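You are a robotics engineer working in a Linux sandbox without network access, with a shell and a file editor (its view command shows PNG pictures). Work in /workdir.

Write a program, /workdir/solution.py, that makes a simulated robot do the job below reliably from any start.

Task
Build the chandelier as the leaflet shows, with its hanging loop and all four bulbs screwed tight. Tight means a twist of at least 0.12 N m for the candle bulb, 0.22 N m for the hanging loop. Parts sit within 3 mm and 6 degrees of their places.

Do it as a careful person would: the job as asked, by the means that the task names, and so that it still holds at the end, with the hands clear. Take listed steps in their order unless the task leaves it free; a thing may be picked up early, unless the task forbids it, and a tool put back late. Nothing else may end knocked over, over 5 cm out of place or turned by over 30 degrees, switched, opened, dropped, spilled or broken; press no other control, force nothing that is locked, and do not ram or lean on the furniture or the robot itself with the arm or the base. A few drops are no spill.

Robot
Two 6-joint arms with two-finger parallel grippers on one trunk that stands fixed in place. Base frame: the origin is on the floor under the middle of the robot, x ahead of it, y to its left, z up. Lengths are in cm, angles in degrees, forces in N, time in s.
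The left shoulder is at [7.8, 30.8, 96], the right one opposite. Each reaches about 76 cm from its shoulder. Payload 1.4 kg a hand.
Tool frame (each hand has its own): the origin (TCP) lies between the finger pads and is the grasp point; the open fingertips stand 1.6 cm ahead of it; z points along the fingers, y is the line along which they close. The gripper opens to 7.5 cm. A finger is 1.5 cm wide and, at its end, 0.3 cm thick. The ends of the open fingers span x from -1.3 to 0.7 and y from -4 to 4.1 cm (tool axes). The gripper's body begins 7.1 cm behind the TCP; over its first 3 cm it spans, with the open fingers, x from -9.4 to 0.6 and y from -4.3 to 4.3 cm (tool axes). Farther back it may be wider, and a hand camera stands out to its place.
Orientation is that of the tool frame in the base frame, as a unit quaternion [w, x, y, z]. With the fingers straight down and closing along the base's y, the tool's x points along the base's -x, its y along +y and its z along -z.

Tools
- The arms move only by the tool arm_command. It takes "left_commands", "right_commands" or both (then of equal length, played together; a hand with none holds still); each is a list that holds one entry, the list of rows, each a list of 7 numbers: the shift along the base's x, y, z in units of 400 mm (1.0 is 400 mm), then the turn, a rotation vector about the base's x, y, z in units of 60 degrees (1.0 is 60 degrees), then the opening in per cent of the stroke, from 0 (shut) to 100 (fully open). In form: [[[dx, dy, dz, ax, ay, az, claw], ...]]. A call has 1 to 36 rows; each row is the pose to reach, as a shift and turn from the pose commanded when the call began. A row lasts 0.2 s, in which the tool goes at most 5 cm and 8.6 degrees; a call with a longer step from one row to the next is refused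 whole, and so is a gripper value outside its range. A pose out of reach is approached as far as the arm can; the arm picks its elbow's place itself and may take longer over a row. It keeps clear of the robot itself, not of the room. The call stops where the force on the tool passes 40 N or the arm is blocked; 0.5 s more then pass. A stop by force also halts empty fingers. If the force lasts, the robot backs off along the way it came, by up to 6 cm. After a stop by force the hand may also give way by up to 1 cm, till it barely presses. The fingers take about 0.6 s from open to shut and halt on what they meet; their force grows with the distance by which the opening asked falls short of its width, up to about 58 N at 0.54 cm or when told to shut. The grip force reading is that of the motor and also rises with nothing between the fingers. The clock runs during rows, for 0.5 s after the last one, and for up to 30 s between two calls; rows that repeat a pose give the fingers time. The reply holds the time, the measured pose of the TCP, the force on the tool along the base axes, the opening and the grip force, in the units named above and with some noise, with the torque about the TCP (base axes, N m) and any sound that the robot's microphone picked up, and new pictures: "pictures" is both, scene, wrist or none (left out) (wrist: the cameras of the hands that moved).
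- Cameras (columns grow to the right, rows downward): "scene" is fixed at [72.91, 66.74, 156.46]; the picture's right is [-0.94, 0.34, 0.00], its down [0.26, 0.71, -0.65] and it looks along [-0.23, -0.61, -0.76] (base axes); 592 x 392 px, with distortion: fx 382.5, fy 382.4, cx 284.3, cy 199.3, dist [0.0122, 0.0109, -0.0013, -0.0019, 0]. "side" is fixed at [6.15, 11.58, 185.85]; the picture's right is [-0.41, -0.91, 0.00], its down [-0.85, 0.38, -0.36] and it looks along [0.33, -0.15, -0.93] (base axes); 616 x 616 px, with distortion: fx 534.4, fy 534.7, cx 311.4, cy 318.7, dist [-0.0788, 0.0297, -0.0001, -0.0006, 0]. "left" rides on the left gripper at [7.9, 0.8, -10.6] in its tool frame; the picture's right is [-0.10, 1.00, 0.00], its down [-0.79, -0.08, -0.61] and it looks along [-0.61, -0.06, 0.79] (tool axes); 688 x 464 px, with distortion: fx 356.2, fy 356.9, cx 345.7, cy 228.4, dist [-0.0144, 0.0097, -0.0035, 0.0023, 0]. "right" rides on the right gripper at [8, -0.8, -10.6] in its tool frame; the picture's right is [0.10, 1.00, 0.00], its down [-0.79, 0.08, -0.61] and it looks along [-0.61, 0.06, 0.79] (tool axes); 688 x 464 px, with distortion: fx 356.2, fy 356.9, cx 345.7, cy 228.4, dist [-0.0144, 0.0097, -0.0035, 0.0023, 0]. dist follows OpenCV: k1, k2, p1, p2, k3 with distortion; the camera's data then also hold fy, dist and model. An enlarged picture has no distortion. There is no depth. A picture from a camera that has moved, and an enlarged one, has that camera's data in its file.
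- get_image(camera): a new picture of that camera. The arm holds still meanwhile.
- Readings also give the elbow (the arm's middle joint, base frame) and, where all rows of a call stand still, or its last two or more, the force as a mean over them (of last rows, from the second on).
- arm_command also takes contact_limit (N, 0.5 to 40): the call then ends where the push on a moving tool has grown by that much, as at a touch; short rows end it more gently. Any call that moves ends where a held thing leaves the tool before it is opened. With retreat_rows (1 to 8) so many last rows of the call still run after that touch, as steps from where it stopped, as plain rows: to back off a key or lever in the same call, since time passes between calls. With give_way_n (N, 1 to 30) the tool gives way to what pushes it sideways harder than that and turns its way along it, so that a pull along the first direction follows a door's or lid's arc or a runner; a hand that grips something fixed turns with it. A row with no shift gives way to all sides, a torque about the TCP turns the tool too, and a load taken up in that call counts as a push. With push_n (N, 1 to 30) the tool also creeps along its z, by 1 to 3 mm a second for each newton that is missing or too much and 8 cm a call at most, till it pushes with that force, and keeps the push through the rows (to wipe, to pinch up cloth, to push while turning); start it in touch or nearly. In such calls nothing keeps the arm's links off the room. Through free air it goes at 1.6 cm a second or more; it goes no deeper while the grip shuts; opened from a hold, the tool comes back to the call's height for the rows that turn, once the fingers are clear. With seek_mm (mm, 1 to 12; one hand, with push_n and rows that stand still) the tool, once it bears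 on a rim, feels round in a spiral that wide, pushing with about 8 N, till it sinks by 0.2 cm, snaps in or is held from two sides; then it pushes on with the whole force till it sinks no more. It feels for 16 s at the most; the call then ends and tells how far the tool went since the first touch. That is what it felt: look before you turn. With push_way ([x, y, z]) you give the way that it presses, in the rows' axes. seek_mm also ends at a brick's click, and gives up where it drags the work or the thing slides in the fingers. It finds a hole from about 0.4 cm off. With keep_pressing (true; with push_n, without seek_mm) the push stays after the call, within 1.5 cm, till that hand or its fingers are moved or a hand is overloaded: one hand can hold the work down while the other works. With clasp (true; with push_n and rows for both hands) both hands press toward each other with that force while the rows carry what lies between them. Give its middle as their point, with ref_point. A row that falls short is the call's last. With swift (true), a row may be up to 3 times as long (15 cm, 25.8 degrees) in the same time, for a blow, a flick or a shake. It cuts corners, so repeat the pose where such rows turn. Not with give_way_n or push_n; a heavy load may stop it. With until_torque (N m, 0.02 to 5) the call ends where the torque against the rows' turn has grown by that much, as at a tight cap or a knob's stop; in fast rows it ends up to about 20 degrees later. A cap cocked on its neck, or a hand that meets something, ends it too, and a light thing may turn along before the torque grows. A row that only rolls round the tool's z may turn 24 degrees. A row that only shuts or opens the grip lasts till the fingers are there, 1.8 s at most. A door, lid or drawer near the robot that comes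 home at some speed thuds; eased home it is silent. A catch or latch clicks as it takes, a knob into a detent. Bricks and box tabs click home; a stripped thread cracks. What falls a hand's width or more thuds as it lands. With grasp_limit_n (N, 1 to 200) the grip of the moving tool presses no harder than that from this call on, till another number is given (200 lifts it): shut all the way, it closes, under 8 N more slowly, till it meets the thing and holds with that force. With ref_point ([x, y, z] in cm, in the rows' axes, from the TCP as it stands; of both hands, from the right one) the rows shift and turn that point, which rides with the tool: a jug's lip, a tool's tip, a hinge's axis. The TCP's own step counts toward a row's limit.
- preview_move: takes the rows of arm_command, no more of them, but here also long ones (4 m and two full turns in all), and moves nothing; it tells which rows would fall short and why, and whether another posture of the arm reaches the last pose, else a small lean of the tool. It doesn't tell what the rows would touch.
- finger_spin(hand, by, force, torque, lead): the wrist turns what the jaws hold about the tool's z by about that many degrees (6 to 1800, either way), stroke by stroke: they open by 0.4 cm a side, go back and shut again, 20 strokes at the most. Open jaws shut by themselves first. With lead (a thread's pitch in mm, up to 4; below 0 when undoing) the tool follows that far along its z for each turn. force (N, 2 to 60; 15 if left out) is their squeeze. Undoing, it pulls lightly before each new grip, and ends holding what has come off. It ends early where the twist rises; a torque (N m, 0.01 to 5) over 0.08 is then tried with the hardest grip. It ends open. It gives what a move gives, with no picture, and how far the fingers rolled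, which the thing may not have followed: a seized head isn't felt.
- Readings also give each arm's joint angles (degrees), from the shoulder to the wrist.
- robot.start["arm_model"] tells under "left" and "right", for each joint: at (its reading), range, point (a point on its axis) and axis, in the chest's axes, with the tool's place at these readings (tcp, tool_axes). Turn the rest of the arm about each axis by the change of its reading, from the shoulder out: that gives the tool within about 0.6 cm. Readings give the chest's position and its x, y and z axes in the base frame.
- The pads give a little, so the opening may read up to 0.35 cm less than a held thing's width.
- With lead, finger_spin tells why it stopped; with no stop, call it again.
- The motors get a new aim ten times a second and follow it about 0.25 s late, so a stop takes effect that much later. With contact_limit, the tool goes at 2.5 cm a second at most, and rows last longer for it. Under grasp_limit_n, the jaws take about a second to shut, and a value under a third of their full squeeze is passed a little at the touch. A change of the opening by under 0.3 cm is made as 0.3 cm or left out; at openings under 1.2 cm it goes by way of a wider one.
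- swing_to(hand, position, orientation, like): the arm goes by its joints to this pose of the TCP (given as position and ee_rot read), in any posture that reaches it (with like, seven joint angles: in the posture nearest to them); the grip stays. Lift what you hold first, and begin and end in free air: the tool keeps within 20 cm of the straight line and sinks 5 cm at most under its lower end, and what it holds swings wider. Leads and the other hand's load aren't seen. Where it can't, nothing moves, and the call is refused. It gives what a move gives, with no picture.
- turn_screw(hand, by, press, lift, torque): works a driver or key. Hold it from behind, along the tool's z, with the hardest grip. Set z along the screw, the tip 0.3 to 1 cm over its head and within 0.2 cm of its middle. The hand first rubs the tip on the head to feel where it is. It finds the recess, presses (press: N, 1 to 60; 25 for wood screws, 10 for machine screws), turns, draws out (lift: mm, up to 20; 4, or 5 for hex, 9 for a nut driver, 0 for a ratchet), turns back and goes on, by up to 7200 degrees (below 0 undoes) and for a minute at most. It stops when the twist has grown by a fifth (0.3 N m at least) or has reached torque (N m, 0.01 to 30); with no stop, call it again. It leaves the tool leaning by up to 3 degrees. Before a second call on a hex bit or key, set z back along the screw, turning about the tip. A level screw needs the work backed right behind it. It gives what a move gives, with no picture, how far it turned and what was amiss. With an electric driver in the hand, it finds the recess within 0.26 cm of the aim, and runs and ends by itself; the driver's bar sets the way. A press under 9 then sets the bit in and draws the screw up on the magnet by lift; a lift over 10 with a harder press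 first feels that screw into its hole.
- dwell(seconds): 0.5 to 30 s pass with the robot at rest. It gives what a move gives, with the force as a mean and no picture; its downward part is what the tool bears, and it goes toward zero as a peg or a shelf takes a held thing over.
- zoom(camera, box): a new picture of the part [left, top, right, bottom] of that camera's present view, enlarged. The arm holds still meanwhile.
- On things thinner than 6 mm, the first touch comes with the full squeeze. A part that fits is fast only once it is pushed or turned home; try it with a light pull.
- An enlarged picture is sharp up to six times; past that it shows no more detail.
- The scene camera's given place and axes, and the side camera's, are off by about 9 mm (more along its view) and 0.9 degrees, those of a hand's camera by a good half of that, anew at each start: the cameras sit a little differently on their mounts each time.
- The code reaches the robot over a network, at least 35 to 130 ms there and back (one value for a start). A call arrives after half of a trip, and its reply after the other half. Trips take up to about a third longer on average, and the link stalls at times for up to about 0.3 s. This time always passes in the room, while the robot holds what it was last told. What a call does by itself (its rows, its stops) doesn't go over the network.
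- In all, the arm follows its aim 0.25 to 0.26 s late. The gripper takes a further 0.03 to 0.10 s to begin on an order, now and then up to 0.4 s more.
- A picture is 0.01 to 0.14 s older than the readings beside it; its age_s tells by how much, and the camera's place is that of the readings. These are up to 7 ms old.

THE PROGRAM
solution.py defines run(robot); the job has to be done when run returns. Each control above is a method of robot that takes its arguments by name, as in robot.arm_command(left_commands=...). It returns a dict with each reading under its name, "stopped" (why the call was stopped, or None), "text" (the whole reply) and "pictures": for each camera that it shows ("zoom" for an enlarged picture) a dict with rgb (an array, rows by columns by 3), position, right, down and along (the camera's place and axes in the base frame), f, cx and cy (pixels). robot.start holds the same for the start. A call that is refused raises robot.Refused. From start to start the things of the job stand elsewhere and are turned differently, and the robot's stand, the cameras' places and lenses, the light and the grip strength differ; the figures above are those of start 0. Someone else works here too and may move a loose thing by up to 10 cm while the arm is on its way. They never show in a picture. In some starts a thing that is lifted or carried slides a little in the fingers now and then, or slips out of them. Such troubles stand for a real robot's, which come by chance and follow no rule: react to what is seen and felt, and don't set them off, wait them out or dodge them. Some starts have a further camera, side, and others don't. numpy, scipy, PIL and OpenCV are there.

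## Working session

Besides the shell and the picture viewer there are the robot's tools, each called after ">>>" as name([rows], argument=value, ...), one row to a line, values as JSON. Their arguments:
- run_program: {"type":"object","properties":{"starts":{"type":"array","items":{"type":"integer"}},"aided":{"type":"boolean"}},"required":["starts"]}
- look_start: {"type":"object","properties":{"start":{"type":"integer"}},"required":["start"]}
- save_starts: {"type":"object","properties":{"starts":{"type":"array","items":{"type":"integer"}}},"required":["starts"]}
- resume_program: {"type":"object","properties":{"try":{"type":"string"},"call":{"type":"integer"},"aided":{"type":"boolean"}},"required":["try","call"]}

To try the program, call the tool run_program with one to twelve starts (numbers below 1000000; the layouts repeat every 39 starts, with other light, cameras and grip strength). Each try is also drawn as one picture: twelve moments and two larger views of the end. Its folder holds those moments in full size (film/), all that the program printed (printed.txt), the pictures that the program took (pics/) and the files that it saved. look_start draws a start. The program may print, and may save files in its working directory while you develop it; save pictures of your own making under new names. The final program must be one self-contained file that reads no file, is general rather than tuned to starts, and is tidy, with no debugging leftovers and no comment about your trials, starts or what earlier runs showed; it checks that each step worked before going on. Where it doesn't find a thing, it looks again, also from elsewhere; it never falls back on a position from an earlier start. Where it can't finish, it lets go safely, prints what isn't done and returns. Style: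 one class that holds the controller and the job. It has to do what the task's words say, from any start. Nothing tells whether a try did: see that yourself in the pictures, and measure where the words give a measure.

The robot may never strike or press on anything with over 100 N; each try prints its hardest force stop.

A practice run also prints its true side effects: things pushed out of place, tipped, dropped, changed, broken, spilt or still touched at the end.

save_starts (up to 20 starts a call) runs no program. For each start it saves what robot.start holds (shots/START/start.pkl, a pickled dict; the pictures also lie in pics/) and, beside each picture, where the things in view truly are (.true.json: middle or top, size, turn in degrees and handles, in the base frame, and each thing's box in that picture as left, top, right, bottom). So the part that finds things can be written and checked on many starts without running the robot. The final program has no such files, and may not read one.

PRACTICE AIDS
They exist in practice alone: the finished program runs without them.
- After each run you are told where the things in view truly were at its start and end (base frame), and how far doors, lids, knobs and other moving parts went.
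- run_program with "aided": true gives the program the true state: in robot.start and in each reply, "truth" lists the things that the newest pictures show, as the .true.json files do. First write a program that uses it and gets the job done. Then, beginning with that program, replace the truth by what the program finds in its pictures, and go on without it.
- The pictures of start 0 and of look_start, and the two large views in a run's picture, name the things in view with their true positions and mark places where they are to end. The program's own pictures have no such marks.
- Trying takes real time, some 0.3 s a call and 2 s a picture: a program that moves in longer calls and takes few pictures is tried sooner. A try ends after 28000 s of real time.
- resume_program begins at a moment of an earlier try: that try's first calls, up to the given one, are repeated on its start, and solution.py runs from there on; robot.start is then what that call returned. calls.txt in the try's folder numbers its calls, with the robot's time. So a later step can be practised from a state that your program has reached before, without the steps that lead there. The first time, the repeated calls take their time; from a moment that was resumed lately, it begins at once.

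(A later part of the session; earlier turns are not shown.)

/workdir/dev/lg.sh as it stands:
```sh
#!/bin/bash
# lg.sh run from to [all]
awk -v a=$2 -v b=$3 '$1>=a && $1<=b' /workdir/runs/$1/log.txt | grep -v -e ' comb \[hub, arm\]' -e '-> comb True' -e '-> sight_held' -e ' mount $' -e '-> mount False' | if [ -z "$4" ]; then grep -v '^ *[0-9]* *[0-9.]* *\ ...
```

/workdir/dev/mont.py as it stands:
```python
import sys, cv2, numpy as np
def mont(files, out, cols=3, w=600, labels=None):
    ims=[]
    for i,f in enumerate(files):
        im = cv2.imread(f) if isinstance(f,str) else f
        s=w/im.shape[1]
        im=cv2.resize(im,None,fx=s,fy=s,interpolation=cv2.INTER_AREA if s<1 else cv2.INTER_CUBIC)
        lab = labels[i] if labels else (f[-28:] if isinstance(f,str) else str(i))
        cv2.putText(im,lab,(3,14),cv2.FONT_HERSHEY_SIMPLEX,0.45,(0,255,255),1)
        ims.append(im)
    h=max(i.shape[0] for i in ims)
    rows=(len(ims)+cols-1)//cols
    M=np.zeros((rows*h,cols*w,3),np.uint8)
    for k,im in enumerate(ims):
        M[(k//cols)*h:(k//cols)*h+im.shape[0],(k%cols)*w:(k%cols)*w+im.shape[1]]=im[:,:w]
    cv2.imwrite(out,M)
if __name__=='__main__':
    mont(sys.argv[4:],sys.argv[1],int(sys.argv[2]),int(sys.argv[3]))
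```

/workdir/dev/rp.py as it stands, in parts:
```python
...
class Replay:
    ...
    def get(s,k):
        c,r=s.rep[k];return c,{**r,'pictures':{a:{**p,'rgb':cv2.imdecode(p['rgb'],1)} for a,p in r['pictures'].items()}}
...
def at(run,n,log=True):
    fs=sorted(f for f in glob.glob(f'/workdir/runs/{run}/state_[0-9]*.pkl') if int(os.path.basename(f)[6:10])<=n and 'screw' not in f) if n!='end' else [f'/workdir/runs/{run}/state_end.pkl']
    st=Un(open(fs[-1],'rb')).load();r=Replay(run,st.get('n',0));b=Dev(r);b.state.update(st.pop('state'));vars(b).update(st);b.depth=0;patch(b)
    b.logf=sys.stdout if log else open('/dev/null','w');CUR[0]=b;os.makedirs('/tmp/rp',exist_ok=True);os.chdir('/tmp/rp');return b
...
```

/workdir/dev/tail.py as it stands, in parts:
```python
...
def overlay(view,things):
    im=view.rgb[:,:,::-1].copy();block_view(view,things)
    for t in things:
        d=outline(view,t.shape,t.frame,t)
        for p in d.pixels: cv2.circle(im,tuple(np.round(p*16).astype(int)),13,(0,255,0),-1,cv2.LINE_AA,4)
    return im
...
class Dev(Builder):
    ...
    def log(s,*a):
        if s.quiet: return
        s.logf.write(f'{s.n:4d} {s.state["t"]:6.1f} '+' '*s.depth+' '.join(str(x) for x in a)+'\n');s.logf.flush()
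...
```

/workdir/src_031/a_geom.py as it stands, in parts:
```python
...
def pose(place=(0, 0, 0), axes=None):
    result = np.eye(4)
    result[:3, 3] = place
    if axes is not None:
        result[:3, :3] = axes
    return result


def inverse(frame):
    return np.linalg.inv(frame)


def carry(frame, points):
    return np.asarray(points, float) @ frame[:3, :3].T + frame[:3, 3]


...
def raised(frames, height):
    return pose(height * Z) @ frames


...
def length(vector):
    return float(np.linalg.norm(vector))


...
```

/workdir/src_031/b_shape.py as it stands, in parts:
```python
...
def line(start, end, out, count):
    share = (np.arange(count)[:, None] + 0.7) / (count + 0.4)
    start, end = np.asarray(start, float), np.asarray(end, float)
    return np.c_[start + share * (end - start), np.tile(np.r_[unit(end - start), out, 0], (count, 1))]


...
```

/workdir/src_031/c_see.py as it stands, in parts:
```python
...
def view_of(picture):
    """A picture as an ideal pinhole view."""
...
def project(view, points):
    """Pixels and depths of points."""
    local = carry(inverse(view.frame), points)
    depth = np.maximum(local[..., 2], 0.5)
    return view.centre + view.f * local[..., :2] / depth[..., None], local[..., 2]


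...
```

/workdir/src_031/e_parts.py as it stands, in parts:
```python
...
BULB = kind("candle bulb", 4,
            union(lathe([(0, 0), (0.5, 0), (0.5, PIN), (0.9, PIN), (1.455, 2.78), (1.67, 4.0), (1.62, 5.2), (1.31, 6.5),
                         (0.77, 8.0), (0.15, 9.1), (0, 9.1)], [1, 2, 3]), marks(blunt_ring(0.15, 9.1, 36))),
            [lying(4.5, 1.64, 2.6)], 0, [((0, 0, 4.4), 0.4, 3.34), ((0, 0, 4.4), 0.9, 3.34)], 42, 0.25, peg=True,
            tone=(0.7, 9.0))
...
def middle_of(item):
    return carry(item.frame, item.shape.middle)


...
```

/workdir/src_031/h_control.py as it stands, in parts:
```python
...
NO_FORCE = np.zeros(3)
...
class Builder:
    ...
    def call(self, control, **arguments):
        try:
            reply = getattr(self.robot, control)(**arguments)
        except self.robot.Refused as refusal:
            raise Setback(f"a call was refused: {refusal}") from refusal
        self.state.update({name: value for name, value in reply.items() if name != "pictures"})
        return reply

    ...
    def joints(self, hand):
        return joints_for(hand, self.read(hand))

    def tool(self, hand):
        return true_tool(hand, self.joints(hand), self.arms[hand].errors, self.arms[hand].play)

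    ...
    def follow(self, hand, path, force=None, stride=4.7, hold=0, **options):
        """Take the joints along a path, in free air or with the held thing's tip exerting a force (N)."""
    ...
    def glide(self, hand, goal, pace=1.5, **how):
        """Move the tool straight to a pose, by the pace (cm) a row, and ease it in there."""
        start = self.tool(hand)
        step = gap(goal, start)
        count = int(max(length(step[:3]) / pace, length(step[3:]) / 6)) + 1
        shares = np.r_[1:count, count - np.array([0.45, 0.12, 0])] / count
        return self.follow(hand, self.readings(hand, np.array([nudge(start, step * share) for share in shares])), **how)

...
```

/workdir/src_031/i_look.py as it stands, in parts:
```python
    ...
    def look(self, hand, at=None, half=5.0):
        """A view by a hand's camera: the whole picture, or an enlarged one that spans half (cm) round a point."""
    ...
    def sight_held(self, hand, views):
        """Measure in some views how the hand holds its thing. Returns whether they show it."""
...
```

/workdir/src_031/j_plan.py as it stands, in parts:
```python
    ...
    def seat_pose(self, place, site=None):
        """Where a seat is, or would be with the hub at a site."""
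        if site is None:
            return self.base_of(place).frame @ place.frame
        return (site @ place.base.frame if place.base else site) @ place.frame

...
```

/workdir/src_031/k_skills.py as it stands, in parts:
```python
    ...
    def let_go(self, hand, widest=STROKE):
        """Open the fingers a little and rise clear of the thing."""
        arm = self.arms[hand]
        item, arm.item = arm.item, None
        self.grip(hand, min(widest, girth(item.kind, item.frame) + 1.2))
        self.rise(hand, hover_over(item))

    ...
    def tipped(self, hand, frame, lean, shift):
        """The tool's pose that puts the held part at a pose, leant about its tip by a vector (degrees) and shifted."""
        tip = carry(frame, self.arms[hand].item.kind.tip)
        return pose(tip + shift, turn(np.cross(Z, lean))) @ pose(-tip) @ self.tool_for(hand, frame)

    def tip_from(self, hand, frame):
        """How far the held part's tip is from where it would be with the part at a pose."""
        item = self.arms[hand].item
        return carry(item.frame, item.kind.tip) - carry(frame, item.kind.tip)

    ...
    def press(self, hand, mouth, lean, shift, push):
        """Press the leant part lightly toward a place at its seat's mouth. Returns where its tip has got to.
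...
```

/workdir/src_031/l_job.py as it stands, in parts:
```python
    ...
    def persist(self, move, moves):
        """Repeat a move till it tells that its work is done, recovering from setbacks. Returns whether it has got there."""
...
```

```bash
cd /workdir/dev; cat rp.py t11.py build.py rs.sh; sed -n 808,816p ../runs/032_start32/calls.txt | cut -c1-150; ls ../runs/032_start32/state_07* ../runs/032_start38/state_06*
```

```text
"replay helpers: from rp import *; b=at('024_start2',97); b.look(...) etc."
import sys,glob,pickle,os,json
from build import devsource
exec(devsource())
class Replay:
    class Refused(Exception): pass
    def __init__(s,run,n):
        s.start=pickle.load(open('/workdir/shots/0/start.pkl','rb'));s.rep={};s.n=n
        p=f'/workdir/runs/{run}/replies.pkl'
        if os.path.exists(p):
            with open(p,'rb') as f:
                try:
                    while True: k,c,r=pickle.load(f);s.rep[k]=(c,r)
                except EOFError: pass
    def get(s,k):
        c,r=s.rep[k];return c,{**r,'pictures':{a:{**p,'rgb':cv2.imdecode(p['rgb'],1)} for a,p in r['pictures'].items()}}
    def __getattr__(s,name):
        def f(**k):
            s.n+=1
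            if s.n not in s.rep: raise EOFError('end of record')
            c,r=s.get(s.n)
            if c!=name: raise EOFError(f'diverged at {s.n}: {name} for {c}')
            return r
        return f
def at(run,n,log=True):
    fs=sorted(f for f in glob.glob(f'/workdir/runs/{run}/state_[0-9]*.pkl') if int(os.path.basename(f)[6:10])<=n and 'screw' not in f) if n!='end' else [f'/workdir/runs/{run}/state_end.pkl']
    st=Un(open(fs[-1],'rb')).load();r=Replay(run,st.get('n',0));b=Dev(r);b.state.update(st.pop('state'));vars(b).update(st);b.depth=0;patch(b)
    b.logf=sys.stdout if log else open('/dev/null','w');CUR[0]=b;os.makedirs('/tmp/rp',exist_ok=True);os.chdir('/tmp/rp');return b
def picture(path):
    j=json.load(open(path[:-4]+'.json'));j['rgb']=cv2.imread(path)[:,:,::-1].copy();return j
from rp import *
import rp
rp.dump_state=lambda *a:None
fs=sorted(glob.glob('/workdir/runs/030_start26/state_0*'));print([os.path.basename(f) for f in fs])
b=at('030_start26',int(sys.argv[1]))
try: b.persist(functools.partial(b.mount,b.steps[0]),3)
except EOFError as e: print(e)
import glob,sys
def source(): return ''.join(open(f).read().rstrip('\n')+'\n\n\n' for f in sorted(glob.glob('/workdir/src/*.py'))).replace('\n\n\n    ','\n\n    ').rstrip('\n')+'\n'
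def devsource(): return source()+'\n\n'+open('/workdir/dev/tail.py').read()
if __name__=='__main__':
    s=source() if sys.argv[1:]==['final'] else devsource()+'\n'.join(sys.argv[1:])+'\n'
    compile(s,'solution.py','exec');open('/workdir/solution.py','w').write(s)
#!/bin/bash
# rs.sh run:call ... : prepare resumes
: > /workdir/dev/resume.txt
for a in "$@"; do ls /workdir/runs/${a%:*}/state_$(printf %04d ${a#*:})_m*.pkl | head -1 >> /workdir/dev/resume.txt; done; cat /workdir/dev/resume.txt; cd /workdir; python dev/build.py
808 1629.3 s arm_command
809 1631.5 s arm_command
810 1633.5 s arm_command
811 1634.8 s arm_command
812 1637.4 s arm_command
813 1642.0 s arm_command
814 1643.2 s arm_command
815 1644.2 s arm_command
816 1646.4 s arm_command
../runs/032_start32/state_0709_mount.pkl
../runs/032_start32/state_0735_screw.pkl
../runs/032_start32/state_0795_mount.pkl
../runs/032_start38/state_0613_mount.pkl
../runs/032_start38/state_0647_mount.pkl
../runs/032_start38/state_0668_screw.pkl
```

```bash
cd /workdir/dev; cat > mk.py <<'E'
"mk.py run call step: state file in the middle of a step, by replay"
from rp import *
import rp
run,n,k=sys.argv[1],int(sys.argv[2]),int(sys.argv[3])
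keep=rp.dump_state;rp.dump_state=lambda *a:None
b=at(run,n,False)
for j in [j for j in b.robot.rep if j>n]: del b.robot.rep[j]
ins=b.insert
def spy(plan): b.xplan=plan;return ins(plan)
b.insert=spy
try: b.persist(functools.partial(b.mount,b.steps[k]),3)
except EOFError as e: print(e,b.n,b.state['t'])
del b.insert
keep(b,f'/workdir/dev/mid_{run}_{n}.pkl')
E
PYTHONPATH=$PYTHONPATH:. python mk.py 032_start32 813 7 & PYTHONPATH=$PYTHONPATH:. python mk.py 032_start38 631 7; wait; W=200 ./lg.sh 030_start31 763 778 all | grep -v fit; W=200 ./lg.sh 032_start35 945 970 all | grep -v "fit sight_base"
```

```text
end of record 813 1642.0
end of record 631 1262.5
 763 1546.7 . r 30 [24.68 9.56 92.87] miss [.07 -.25 .06 -.33 .27 -.1] [-. -1. 2.] op 3.15 tip [-17.44 17.68 2.04]
 763 1546.7 feel_socket
 763 1546.7 -> choose_lookout <[23.87 1.5 95.86] tilt 35 yaw -75> 
 764 1550.0 . r 13 [23.82 1.61 95.89] miss [-.04 .12 .03 .08 -.01 .28] [2. 1. -1.] op 3.15 tip [-18.1 7.98 5.25]
 766 1550.0 -> aim_at <[24.57 10.15 84.98] tilt 0 yaw 135> cpu .5
 767 1554.0 . r 13 [25.06 9.42 92.85] miss [.2 -.08 -.01 -.13 -.21 -.05] [. . 1.] op 3.15 tip [-17.03 17.4 1.99]
 768 1555.9 . r 7 [24.54 9.65 91.55] miss [-.11 . . .23 .01 -.13] [-1. -3. .] op 3.15 tip [-.15 -.48 .5]
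 769 1557.9 . r 7 [24.63 9.75 90.89] miss [.15 .02 .3 .14 -.1 .03] F[-. -. -1.2] [-1. -. 4.] op 3.15 tip [.3 -.55 -.15]
 769 1557.9 tip [.3 -.55 -.15]
 770 1559.5 . r 5 [24.6 9.58 91.5] miss [-.05 -.07 -.04 .09 .23 .4] [-1. 1. -3.] op 3.15 tip [.1 -.66 .46]
 771 1561.5 . r 7 [24.81 9.76 90.92] miss [-.03 .19 .33 .26 -.14 .1] F[-. -. -1.2] [-. -. 4.] op 3.15 tip [.13 -.37 -.13]
 771 1561.5 tip [.13 -.37 -.13]
 772 1563.1 . r 5 [24.61 9.81 91.59] miss [-.04 .16 .05 -.04 .11 .04] [2. 2. -.] op 3.15 tip [.09 -.42 .54]
 773 1565.3 . r 8 [24.71 9.75 90.91] miss [.01 .12 .32 .3 -.22 .09] F[-. -. -1.2] [-1. 1. 4.] op 3.15 tip [.37 -.53 -.13]
 773 1565.3 tip [.37 -.53 -.13]
 774 1567.2 . r 7 [24.6 10.12 90.61] miss [.04 .14 . .31 -.22 .16] F[-.2 .77 -1.2] [-1. -3. -1.] op 3.15 tip [-.03 -.02 -.44]
 774 1567.2 tip [-.03 -.02 -.44]
 775 1569.7 . r 9 [24.6 10.02 90.52] miss [-.09 .4 .44 1.11 -.6 .86] F[. . -1.2] [-. 3. 1.] op 3.15 tip [.11 .37 -.5]
 775 1569.7 tip [.11 .37 -.5]
 775 1569.7 -> feel_socket <[24.67 10.52 84.98] tilt 0 yaw 135> cpu .8
 775 1569.7 lower
 775 1569.7 tip [. . .]
 775 1569.7 tip [. . .]
 775 1569.7 tip [. . .]
 775 1569.7 -> lower True 
 776 1571.0 . r 1 [24.53 10.04 90.58] miss [-.05 .01 .06 .38 -.11 .27] F[-. -. -.5] [. 1. -1.] op 3.15 tip [-.06 .47 -.43]
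 777 1572.0 -> grip 4.56 
 778 1574.2 ! None heard: thud
 778 1574.2 . r 8 [24.6 9.96 98.01] miss [.07 -.07 -.05 -.03 -.05 .22] [2. 2. -2.] op 4.56
 778 1574.2 finish
 778 1574.2 inspect
 945 1925.1 . r 15 [29.97 -2.95 101.43] miss [-.04 .08 -.22 -.15 .07 -.11] [-2. -4. -4.] op 3.98
 946 1925.1 -> choose {cost=19.55 item=bulb@[28.68 -20.87 75.68] seat=seat:bulb0 hand=right grasp=<[-.77 .45 4.52] tilt 82 yaw 150> opening=3.94 drop=0.86 yaw=90.00} 
 946 1925.1 take
 947 1941.6 . r 17 [28.04 -20.67 81.] miss [-.19 .22 .06 .03 .11 -.55] [. -3. 1.] op 3.98
 948 1941.6 -> sight_loose True bulb@[28.65 -20.68 75.66] .64 
 949 1943.7 . r 5 [28.12 -20.79 77.81] miss [-.14 .01 -.12 .04 -.05 -.21] [-1. 2. 3.] op 3.98
 950 1945.3 . r 5 [28.16 -20.79 76.59] miss [-.05 -.09 .16 -.2 -.06 -.14] [-3. 2. 9.] op 3.98
 951 1946.3 -> grip 3.19 
 952 1948.2 . r 6 [28.28 -20.99 80.99] miss [-.01 -.05 -.08 -.04 .07 .2] [-1. . -3.] op 3.19 tip [-16.82 -39.68 -5.96]
 952 1948.2 insert
 953 1954.7 . r 25 [46.45 14.26 92.52] miss [.19 .1 -.19 .09 -.13 -.23] [-1. . 2.] op 3.19 tip [.15 1.09 1.82]
 953 1954.7 feel_socket
 953 1954.7 -> choose_lookout <[46.33 14.02 92.61] tilt 82 yaw -66> 
 954 1956.0 . r 3 [46.32 13.9 92.44] miss [-.02 -.12 -.19 -.36 .52 .02] [-6. -1. -2.] op 3.19 tip [-.02 .68 1.73]
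 956 1956.0 fit sight_held .55 share 1.50 [.05 .12 -.1 -.02 -.49 .63]
 956 1956.0 -> aim_at <[45.7 14.41 84.91] tilt 0 yaw 55> cpu .5
 957 1957.9 . r 3 [46.42 13.97 92.6] miss [-.06 .08 -.02 -.07 .24 .16] [6. 3. -1.] op 3.19 tip [-.11 .75 1.86]
 958 1959.9 . r 7 [46.2 13.61 91.23] miss [.03 .05 -.08 .25 .17 .2] [-13. -6. -.] op 3.19 tip [.19 -.41 .42]
 959 1961.9 . r 7 [46.22 13.58 90.84] miss [.05 -.01 .48 .01 -.37 .06] F[-. -. -1.2] [2. 1. 2.] op 3.19 tip [.33 -.54 .03]
 959 1961.9 tip [.33 -.54 .03]
 960 1963.9 . r 7 [45.85 14. 90.91] miss [-.18 .1 .37 -.14 -.08 .3] F[-.33 .73 -1.2] [1. -. -.] op 3.19 tip [-.07 -.13 .1]
 960 1963.9 tip [-.07 -.13 .1]
 961 1965.7 . r 6 [45.77 14.28 90.38] miss [-.16 .16 -.15 .13 .23 .33] F[-.33 .73 -1.2] [-4. -2. 1.] op 3.19 tip [-.18 .17 -.43]
 961 1965.7 tip [-.18 .17 -.43]
 962 1968.1 . r 9 [46.04 13.89 90.2] miss [-.09 .25 .25 .47 -1.15 .07] F[. . -1.2] [. 2. .] op 3.19 tip [.03 .25 -.54]
 962 1968.1 tip [.03 .25 -.54]
 962 1968.1 -> feel_socket <[45.73 14.67 84.91] tilt 0 yaw 55> cpu .7
 962 1968.1 lower
 962 1968.1 tip [. . -.04]
 962 1968.1 tip [. . -.04]
 962 1968.1 tip [. . -.04]
 962 1968.1 -> lower True 
 963 1969.3 . r 1 [46.01 13.9 90.25] miss [-.03 .02 .06 .54 -.63 .25] F[-. -. -.5] [-6. -1. -.] op 3.19 tip [-.02 .36 -.47]
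 964 1970.1 -> grip 4.51 
 965 1972.1 ! None heard: thud
 965 1972.1 . r 7 [45.97 13.89 98.05] miss [.12 -.06 .35 .23 -.23 .07] [-6. -2. 1.] op 4.51
 965 1972.1 finish
 965 1972.1 inspect
 966 1972.1 fit height_of .02 share .49 [. . .97 -.08 .16 -.]
 967 1978.8 . r 29 [17.38 -41.22 104.1] miss [.07 .1 .12 -.13 .29 -.11] [1. 2. .] op 4.51
 968 1983.2 . l 19 [43.9 15.24 100.86] miss [-.03 -.1 -.18 -.39 .29 -.02] [-8. 3. -4.] op 4.9
 969 1983.2 fit height_of .23 share .95 [-.02 -. -.18 .4 -.24 .03]
 969 1983.2 find_seats
 969 1983.2 find_chandelier
 970 1986.1 . l 9 [28.87 9.93 100.45] miss [.13 .07 .03 .25 -.29 -.1] [1. -2. 1.] op 4.9
```

```bash
cd /workdir; cat > dev/exp2.py <<'E'
def scene_shot(b,point,tag):
    v=view_of(b.call('get_image',camera='scene')['pictures']['scene']);px,d=project(v,point);sp=v.size*(5.5*v.f/d/v.size[1]);px=np.clip(px,sp,v.size-sp)
    r=b.call('zoom',camera='scene',box=[round(x) for x in np.r_[px-sp,px+sp]]);cv2.imwrite(f'x{b.n:04d}_{tag}.jpg',r['pictures']['zoom']['rgb'][:,:,::-1])
def build(b):
    plan=b.xplan;hand,place,item=plan.hand,plan.seat,plan.item;arm=b.arms[hand]
    item.frame=b.tool(hand)@arm.held;mouth=raised(b.seat_pose(place),place.mouth);b.mouth=mouth[:3,3]
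    for k in range(5):
        before=np.degrees(item.frame[:2,2]);v=b.look(hand,middle_of(item),6.0);ok=b.sight_held(hand,[v]);cv2.imwrite(f'w{b.n:04d}.jpg',np.hstack([v.rgb[:,:,::-1],overlay(v,b.things)]))
        lean=item.frame[:3,2]*(1,1,0);b.log('X lean assumed',before,'seen',np.degrees(lean[:2]),ok,'tip',carry(item.frame,BULB.tip)-mouth[:3,3]);scene_shot(b,mouth[:3,3]+3*Z,'in')
        if length(lean)<0.04 or k==4: break
        try: b.glide(hand,pose(-4.4*lean-0.3*Z)@b.tool(hand),0.1,force=-1.2*Z)
        except Setback as e: b.log('X',e)
    b.follow(hand,[b.joints(hand)],-0.5*Z,0.3);b.let_go(hand);scene_shot(b,mouth[:3,3]+3*Z,'out')
Dev.build=build
E
ls dev/mid_*.pkl | sed 's#^#/workdir/#' > dev/resume.txt; cat dev/resume.txt; python dev/build.py "$(cat dev/exp2.py)"
```

```text
/workdir/dev/mid_032_start32_813.pkl
/workdir/dev/mid_032_start38_631.pkl
```

>>> resume_program(try="032_start38", call=631)

```text
start 38: the program ran to its end; ended at 1280 s after 24 calls; force stops 0; side effects: none; picture: runs/034_start38/film.png
truly, at the start (base frame, cm): chandelier hub middle [51.0, -6.8, 83.2], turned 94.0 degrees; chandelier arm middle [28.5, 20.9, 80.7], turned 90.0 degrees; candle cup middle [61.0, 23.3, 74.8], turned -57.0 degrees; candle sleeve middle [62.4, -3.1, 76.6], turned -96.0 degrees; chandelier arm middle [33.7, 20.9, 80.7], turned 90.0 degrees; candle cup middle [59.9, 13.6, 74.8], turned -68.0 degrees; candle sleeve middle [62.5, 2.6, 76.6], turned 150.0 degrees; chandelier arm middle [38.9, 20.9, 80.7], turned 90.0 degrees; candle cup middle [45.9, 4.3, 74.8], turned 79.0 degrees; candle sleeve middle [51.3, -32.3, 76.6], turned -2.0 degrees; chandelier arm middle [44.1, 20.9, 80.7], turned 90.0 degrees; candle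 cup middle [33.9, 5.3, 74.8], turned 157.0 degrees; candle sleeve middle [49.4, -27.6, 76.6], turned -13.0 degrees; hub cover middle [30.1, -42.6, 75.5], turned -101.0 degrees; oak column middle [40.3, -47.5, 77.9], turned 160.0 degrees; brass collar middle [60.4, -36.5, 74.8], turned -68.0 degrees
truly, at the end (base frame, cm): chandelier hub middle [33.2, -1.6, 83.2], turned 137.0 degrees; chandelier arm middle [38.6, 4.2, 80.1], turned 47.0 degrees; candle cup middle [41.7, 7.5, 80.4], turned -101.0 degrees; candle sleeve middle [41.7, 7.6, 83.4], turned -140.0 degrees; chandelier arm middle [27.4, 3.8, 80.1], turned 137.0 degrees; candle cup middle [42.5, -10.0, 80.5], turned -79.0 degrees; candle sleeve middle [24.1, 7.0, 83.4], turned 95.0 degrees; chandelier arm middle [27.7, -7.3, 80.1], turned -134.0 degrees; candle cup middle [24.5, -10.5, 80.4], turned 66.0 degrees; candle sleeve middle [42.5, -10.0, 83.4], turned 28.0 degrees; chandelier arm middle [39.1, -7.0, 80.1], turned -42.0 degrees; candle cup middle [24.0, 7.0, 80.5], turned -143.0 degrees; candle sleeve middle [24.5, -10.5, 83.4], turned -137.0 degrees; hub cover middle [33.2, -1.5, 80.3], turned -66.0 degrees; oak column middle [33.3, -1.5, 85.7], turned -134.0 degrees; brass collar middle [33.2, -1.6, 90.4], turned -21.0 degrees
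calls 655 cpu 4 MB 136 seated 17
```

```bash
cd /workdir; ls runs | tail -2; W=200 dev/lg.sh $(ls runs | tail -1) 0 2000 all
```

```text
033_start70
034_start38
 632 1262.5 fit sight_held .58 share .86 [-.22 -. -.47 .12 -8.19 .54]
 632 1262.5 X lean assumed [-1.24 -.76] seen [-.89 7.42] True tip [.18 -.01 -.26]
 635 1265.6 . r 9 [42.03 -10.66 90.68] miss [-.15 .64 .3 .45 -.58 .68] F[-. -. -1.2] [-2. 4. 1.] op 3.2 tip [.23 -.08 -.27]
 636 1265.6 fit sight_held .57 share .85 [-.05 -.06 -.19 .07 -1.07 .39]
 636 1265.6 X lean assumed [-1.5 6.98] seen [-1.14 8.05] True tip [.17 -.28 -.24]
 639 1268.7 . r 9 [42. -10.78 90.69] miss [-.2 .67 .32 .68 -.75 .95] F[-. -. -1.2] [-4. 4. 2.] op 3.2 tip [.2 -.35 -.23]
 640 1268.7 fit sight_held .60 share .86 [.02 .01 .01 -.02 .41 -.12]
 640 1268.7 X lean assumed [-1.95 7.37] seen [-2.06 6.96] True tip [.21 -.33 -.21]
 643 1271.7 . r 9 [42.01 -10.83 90.67] miss [-.23 .66 .29 .65 -.32 .75] F[-. -. -1.2] [-4. 5. 2.] op 3.2 tip [.24 -.33 -.23]
 644 1271.7 fit sight_held .58 share .85 [.03 .01 .03 -.01 .68 -.06]
 644 1271.7 X lean assumed [-2.41 6.3] seen [-2.44 5.62] True tip [.25 -.29 -.21]
 647 1274.6 . r 8 [42.03 -10.94 90.66] miss [-.25 .51 .3 .67 .02 .67] F[-. -. -1.2] [-4. 3. 2.] op 3.2 tip [.26 -.33 -.22]
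 648 1274.6 fit sight_held .52 share .86 [-. -.01 -.05 .01 -.56 .04]
 648 1274.6 X lean assumed [-2.45 4.94] seen [-2.44 5.5] True tip [.26 -.38 -.2]
 651 1276.3 . r 1 [42.04 -10.89 90.71] miss [.01 .05 .04 .22 .59 -.] F[-. -. -.5] [. -1. 1.] op 3.2 tip [.22 -.31 -.16]
 652 1277.3 -> grip 4.49 
 653 1279.3 . r 7 [42.05 -10.89 98.31] miss [.09 -.05 .16 .07 -.11 .09] [-1. 1. -4.] op 4.49
 655 1279.3 PRINT calls 655 cpu 4 MB 136 seated 17
```

```bash
cd /workdir; ls runs/034_start38/; python dev/mont.py /tmp/m.png 3 460 runs/034_start38/x*.jpg; python dev/mont.py /tmp/m2.png 1 1376 runs/034_start38/w0632.jpg runs/034_start38/w0648.jpg
```

```text
calls.txt
film
film.png
log.txt
pics
printed.txt
replies.pkl
solution.py
state_end.pkl
w0632.jpg
w0636.jpg
w0640.jpg
w0644.jpg
w0648.jpg
x0634_in.jpg
x0638_in.jpg
x0642_in.jpg
x0646_in.jpg
x0650_in.jpg
x0655_out.jpg
```

View /tmp/m.png

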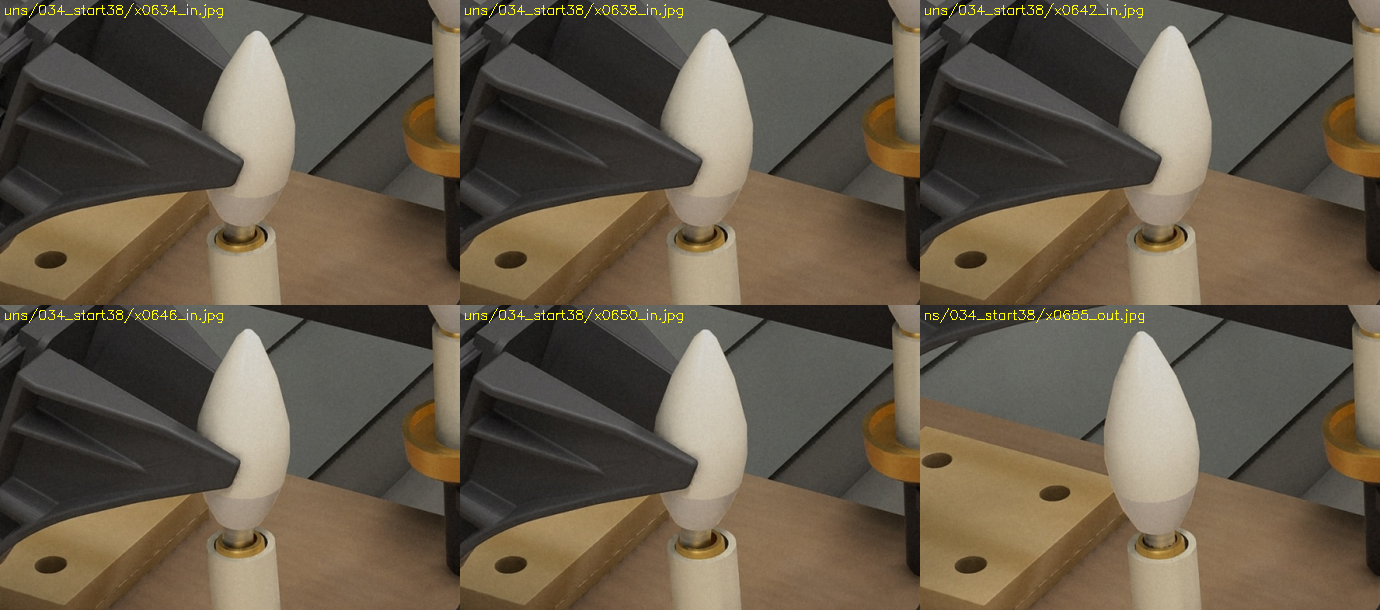

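View /tmp/m2.png

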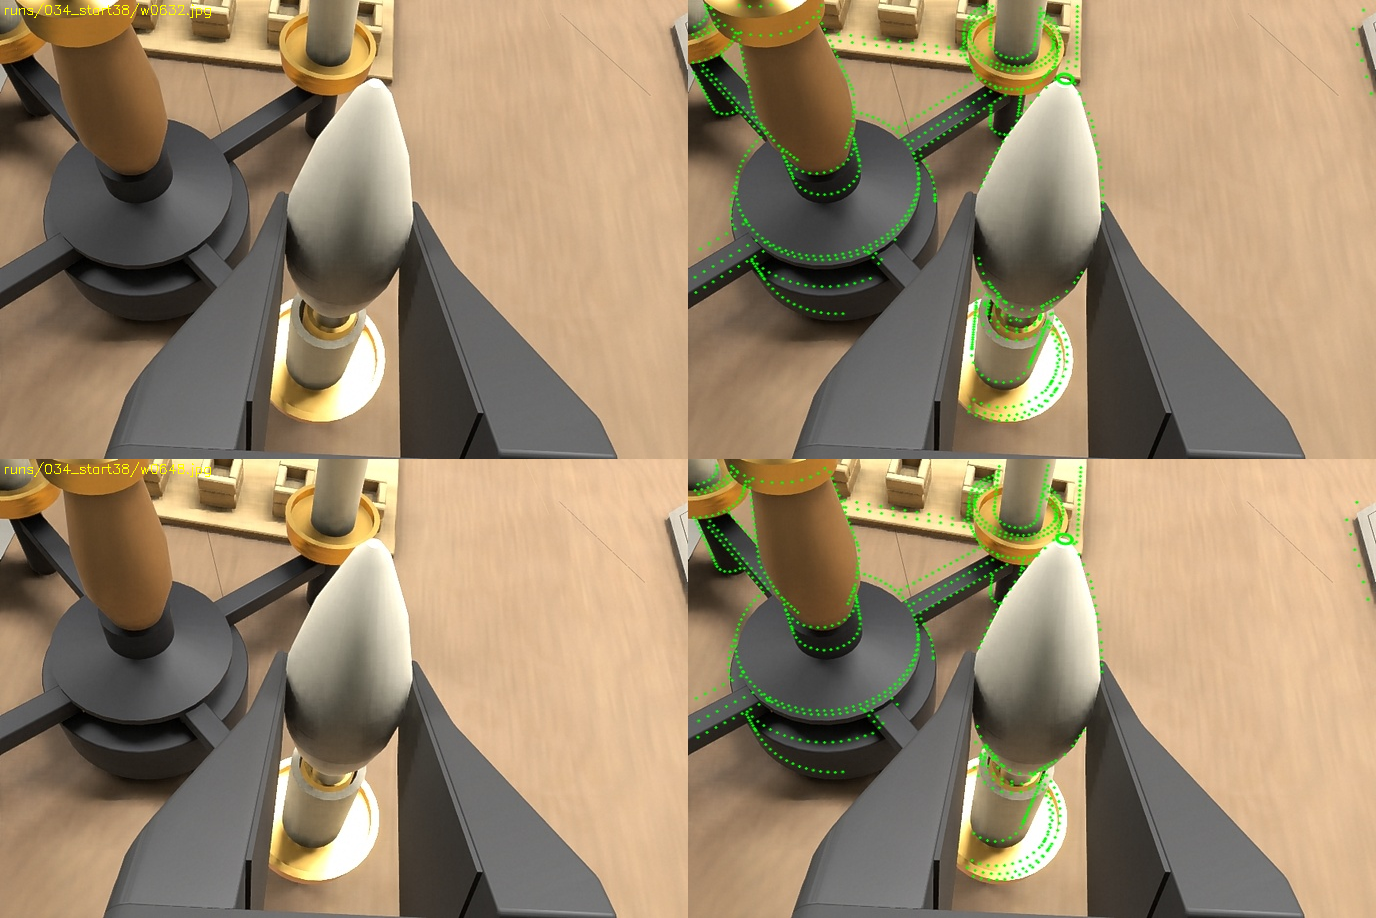

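```bash
cd /workdir/dev; cat > t12.py <<'E'
from rp import *
a=Replay('032_start38',0);b=Replay('034_start38',0)
def warp(p,ref):
    v=view_of(p);r=view_of(ref)
    R=inverse(v.frame)[:3,:3]
    return v
ims=[]
for r,n in ((a,622),(a,623),(b,632),(b,636)):
    c,rep=r.get(n);p=list(rep['pictures'].values())[0];print(c,p['f'],p['cx'],p['cy'],p['rgb'].shape)
    f=p['f'];s=800/f
    M=np.array([[s,0,330-s*p['cx']],[0,s,380-s*p['cy']]])
    im=cv2.warpAffine(p['rgb'][:,:,::-1],M,(660,660))[100:660,160:500].copy()
    for y in range(0,560,40): cv2.line(im,(0,y),(340,y),(0,0,255),1)
    ims.append(im)
cv2.imwrite('/tmp/m.png',np.hstack(ims))
E
PYTHONPATH=$PYTHONPATH:. python t12.py
```

```text
get_image 356.2 345.7 228.4 (464, 688, 3)
zoom 809.9 336.3 204.9 (459, 688, 3)
zoom 563.0 325.0 262.4 (459, 688, 3)
zoom 567.0 322.4 265.9 (459, 688, 3)
```

View /tmp/m.png

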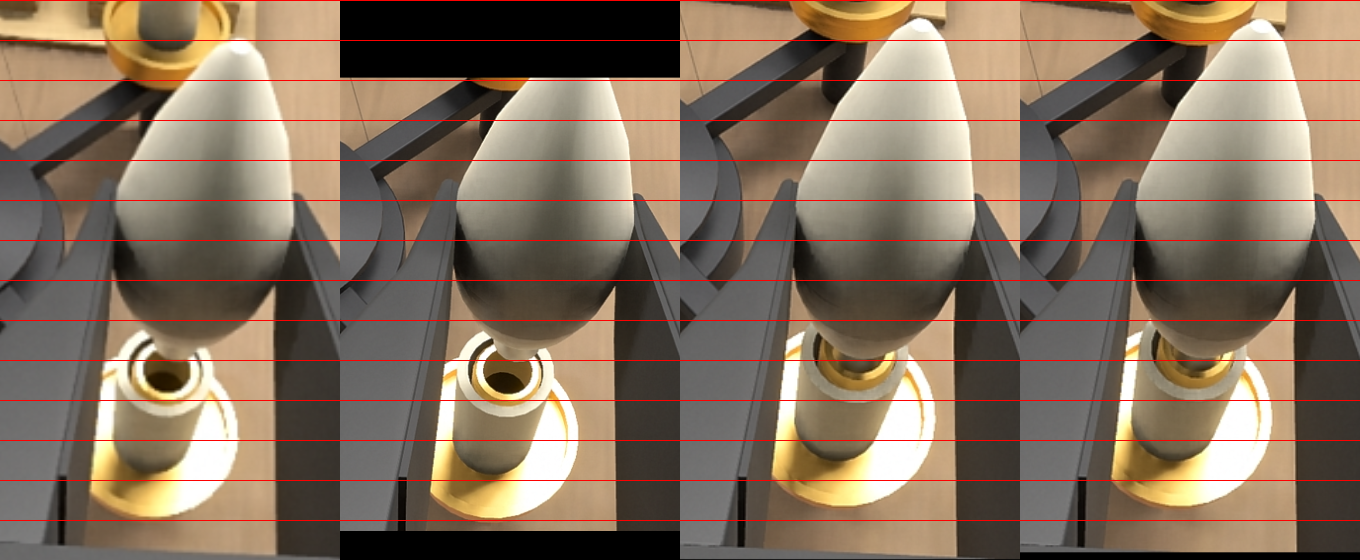

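```bash
cd /workdir; cat > dev/exp2.py <<'E'
def scene_shot(b,point,tag):
    v=b.sv=getattr(b,'sv',None) or view_of(b.call('get_image',camera='scene')['pictures']['scene']);px,d=project(v,point);sp=v.size*(5.5*v.f/d/v.size[1]);px=np.clip(px,sp,v.size-sp)
    r=b.call('zoom',camera='scene',box=[round(x) for x in np.r_[px-sp,px+sp]]);cv2.imwrite(f'x{b.n:04d}_{tag}.jpg',r['pictures']['zoom']['rgb'][:,:,::-1])
def build(b):
    plan=b.xplan;hand,place,item=plan.hand,plan.seat,plan.item;arm=b.arms[hand]
    item.frame=b.tool(hand)@arm.held;mouth=raised(b.seat_pose(place),place.mouth);b.mouth=mouth[:3,3]
    for k in range(3):
        before=np.degrees(item.frame[:2,2]);v=b.look(hand,middle_of(item),6.0);ok=b.sight_held(hand,[v])
        lean=item.frame[:3,2]*(1,1,0);tip=b.tip_from(hand,mouth);b.log('X lean assumed',before,'seen',np.degrees(lean[:2]),ok,'tip',tip)
        if k: scene_shot(b,mouth[:3,3]+3*Z,'in')
        if length(lean)<0.05 or k==2: break
        try:
            b.glide(hand,b.tipped(hand,mouth,0*lean,tip+0.15*Z),0.1,force=NO_FORCE)
            b.press(hand,mouth,0*lean,tip-0.4*Z,NO_FORCE)
        except Setback as e: b.log('X',e)
    b.follow(hand,[b.joints(hand)],-0.5*Z,0.3);b.let_go(hand);scene_shot(b,mouth[:3,3]+3*Z,'out');b.sv=None
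Dev.build=build
E
python dev/build.py "$(cat dev/exp2.py)"
```

```text
(no output)
```

>>> resume_program(try="032_start38", call=631)

```text
start 38: the program ran to its end; ended at 1273 s after 10 calls; force stops 0; side effects: none; picture: runs/035_start38/film.png
truly, at the start (base frame, cm): chandelier hub middle [51.0, -6.8, 83.2], turned 94.0 degrees; chandelier arm middle [28.5, 20.9, 80.7], turned 90.0 degrees; candle cup middle [61.0, 23.3, 74.8], turned -57.0 degrees; candle sleeve middle [62.4, -3.1, 76.6], turned -96.0 degrees; chandelier arm middle [33.7, 20.9, 80.7], turned 90.0 degrees; candle cup middle [59.9, 13.6, 74.8], turned -68.0 degrees; candle sleeve middle [62.5, 2.6, 76.6], turned 150.0 degrees; chandelier arm middle [38.9, 20.9, 80.7], turned 90.0 degrees; candle cup middle [45.9, 4.3, 74.8], turned 79.0 degrees; candle sleeve middle [51.3, -32.3, 76.6], turned -2.0 degrees; chandelier arm middle [44.1, 20.9, 80.7], turned 90.0 degrees; candle cup middle [33.9, 5.3, 74.8], turned 157.0 degrees; candle sleeve middle [49.4, -27.6, 76.6], turned -13.0 degrees; hub cover middle [30.1, -42.6, 75.5], turned -101.0 degrees; oak column middle [40.3, -47.5, 77.9], turned 160.0 degrees; brass collar middle [60.4, -36.5, 74.8], turned -68.0 degrees
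truly, at the end (base frame, cm): chandelier hub middle [33.2, -1.6, 83.2], turned 137.0 degrees; chandelier arm middle [38.6, 4.2, 80.1], turned 47.0 degrees; candle cup middle [41.7, 7.5, 80.4], turned -101.0 degrees; candle sleeve middle [41.7, 7.6, 83.4], turned -140.0 degrees; chandelier arm middle [27.4, 3.8, 80.1], turned 137.0 degrees; candle cup middle [42.5, -10.0, 80.4], turned -80.0 degrees; candle sleeve middle [24.0, 7.0, 83.4], turned 95.0 degrees; chandelier arm middle [27.7, -7.3, 80.1], turned -134.0 degrees; candle cup middle [24.5, -10.5, 80.4], turned 66.0 degrees; candle sleeve middle [42.4, -10.1, 83.4], turned 27.0 degrees; chandelier arm middle [39.1, -7.0, 80.1], turned -42.0 degrees; candle cup middle [24.0, 7.0, 80.5], turned -143.0 degrees; candle sleeve middle [24.4, -10.5, 83.4], turned -137.0 degrees; hub cover middle [33.2, -1.5, 80.3], turned -66.0 degrees; oak column middle [33.3, -1.5, 85.7], turned -134.0 degrees; brass collar middle [33.2, -1.6, 90.4], turned -21.0 degrees
calls 641 cpu 1 MB 137 seated 17
```

```bash
cd /workdir; ls runs | tail -2; W=200 dev/lg.sh $(ls runs | tail -1) 0 2000 all
```

```text
034_start38
035_start38
 632 1262.5 fit sight_held .55 share .86 [-.21 -. -.49 .12 -8.1 .51]
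 632 1262.5 tip [.18 -.01 -.24]
 632 1262.5 X lean assumed [-1.24 -.76] seen [-.92 7.33] True tip [.18 -.01 -.24]
 633 1265.2 . r 9 [42.28 -11.1 91.09] miss [.17 .06 .31 .01 -.85 -.03] F[. . .] [-2. 1. .] op 3.2 tip [.51 -.12 .21]
 634 1268.0 . r 11 [42.15 -11.15 91.01] miss [.06 -.01 .78 1.12 -1.24 .08] F[. . -1.2] [-2. 1. 6.] op 3.2 tip [.33 .07 .15]
 634 1268.0 tip [.33 .07 .15]
 635 1268.0 fit sight_held .54 share .85 [-.09 -.05 -.21 .06 -1.69 .36]
 635 1268.0 tip [.28 -.15 .12]
 635 1268.0 X lean assumed [-1.22 -1.12] seen [-.9 .57] True tip [.28 -.15 .12]
 638 1270.0 . r 1 [41.93 -11.21 90.97] miss [-.22 -.06 -.05 .93 .6 .12] F[-. -. -.5] [-3. 2. .] op 3.2 tip [.02 -.13 .09]
 639 1271.0 -> grip 4.49 
 640 1273.2 . r 8 [42.16 -11.24 98.44] miss [.07 -.05 .12 .11 -.29 .04] [1. 1. -3.] op 4.49
 641 1273.2 PRINT calls 641 cpu 1 MB 137 seated 17
```

```bash
cd /workdir; sed -i '/tip+0.15\*Z),0.1,force=NO_FORCE/d' dev/exp2.py; sed -i 's/for k in range(3):/for k in range(4):/; s/k==2: break/k==3: break/' dev/exp2.py; python dev/build.py "$(cat dev/exp2.py)"
```

```text
(no output)
```

>>> resume_program(try="032_start38", call=631)

```text
start 38: the program ran to its end; ended at 1270 s after 9 calls; force stops 0; side effects: none; picture: runs/036_start38/film.png
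truly, at the start (base frame, cm): chandelier hub middle [51.0, -6.8, 83.2], turned 94.0 degrees; chandelier arm middle [28.5, 20.9, 80.7], turned 90.0 degrees; candle cup middle [61.0, 23.3, 74.8], turned -57.0 degrees; candle sleeve middle [62.4, -3.1, 76.6], turned -96.0 degrees; chandelier arm middle [33.7, 20.9, 80.7], turned 90.0 degrees; candle cup middle [59.9, 13.6, 74.8], turned -68.0 degrees; candle sleeve middle [62.5, 2.6, 76.6], turned 150.0 degrees; chandelier arm middle [38.9, 20.9, 80.7], turned 90.0 degrees; candle cup middle [45.9, 4.3, 74.8], turned 79.0 degrees; candle sleeve middle [51.3, -32.3, 76.6], turned -2.0 degrees; chandelier arm middle [44.1, 20.9, 80.7], turned 90.0 degrees; candle cup middle [33.9, 5.3, 74.8], turned 157.0 degrees; candle sleeve middle [49.4, -27.6, 76.6], turned -13.0 degrees; hub cover middle [30.1, -42.6, 75.5], turned -101.0 degrees; oak column middle [40.3, -47.5, 77.9], turned 160.0 degrees; brass collar middle [60.4, -36.5, 74.8], turned -68.0 degrees
truly, at the end (base frame, cm): chandelier hub middle [33.2, -1.6, 83.2], turned 137.0 degrees; chandelier arm middle [38.6, 4.2, 80.1], turned 47.0 degrees; candle cup middle [41.7, 7.6, 80.4], turned -101.0 degrees; candle sleeve middle [41.8, 7.6, 83.4], turned -140.0 degrees; chandelier arm middle [27.4, 3.8, 80.1], turned 137.0 degrees; candle cup middle [42.5, -9.9, 80.4], turned -78.0 degrees; candle sleeve middle [24.0, 7.0, 83.4], turned 95.0 degrees; chandelier arm middle [27.8, -7.3, 80.1], turned -134.0 degrees; candle cup middle [24.5, -10.5, 80.4], turned 66.0 degrees; candle sleeve middle [42.5, -9.9, 83.4], turned 29.0 degrees; chandelier arm middle [39.1, -6.9, 80.1], turned -42.0 degrees; candle cup middle [24.0, 7.0, 80.5], turned -143.0 degrees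; candle sleeve middle [24.5, -10.5, 83.4], turned -137.0 degrees; hub cover middle [33.2, -1.5, 80.3], turned -65.0 degrees; oak column middle [33.3, -1.5, 85.7], turned -133.0 degrees; brass collar middle [33.2, -1.5, 90.4], turned -21.0 degrees
calls 640 cpu 1 MB 137 seated 17
```

```bash
cd /workdir; ls runs | tail -1; W=200 dev/lg.sh $(ls runs | tail -1) 0 2000 all; python dev/mont.py /tmp/m.png 3 460 runs/035_start38/x*.jpg runs/036_start38/x*.jpg
```

```text
036_start38
 632 1262.5 fit sight_held .55 share .86 [-.21 -. -.48 .12 -8.08 .5]
 632 1262.5 tip [.19 -.01 -.24]
 632 1262.5 X lean assumed [-1.24 -.76] seen [-.93 7.31] True tip [.19 -.01 -.24]
 633 1265.4 . r 10 [42.18 -11.1 90.4] miss [-.01 .23 .17 .15 -.49 .14] F[. . -1.2] [-1. 1. 1.] op 3.2 tip [.3 .06 -.47]
 633 1265.4 tip [.3 .06 -.47]
 634 1265.4 fit sight_held .56 share .85 [-.01 -.02 -.08 -.02 .6 -.09]
 634 1265.4 tip [.29 -.02 -.46]
 634 1265.4 X lean assumed [-.47 -.15] seen [-.55 -.75] True tip [.29 -.02 -.46]
 637 1266.9 . r 1 [42.16 -11.06 90.42] miss [-.02 .04 .02 .18 .08 .16] F[-. -. -.5] [-2. -. 2.] op 3.2 tip [.26 .04 -.43]
 638 1267.9 -> grip 4.49 
 639 1270.1 . r 8 [42.27 -11.09 97.99] miss [.08 .04 .14 .05 -.32 .23] [4. -2. -3.] op 4.49
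 640 1270.1 PRINT calls 640 cpu 1 MB 137 seated 17
```

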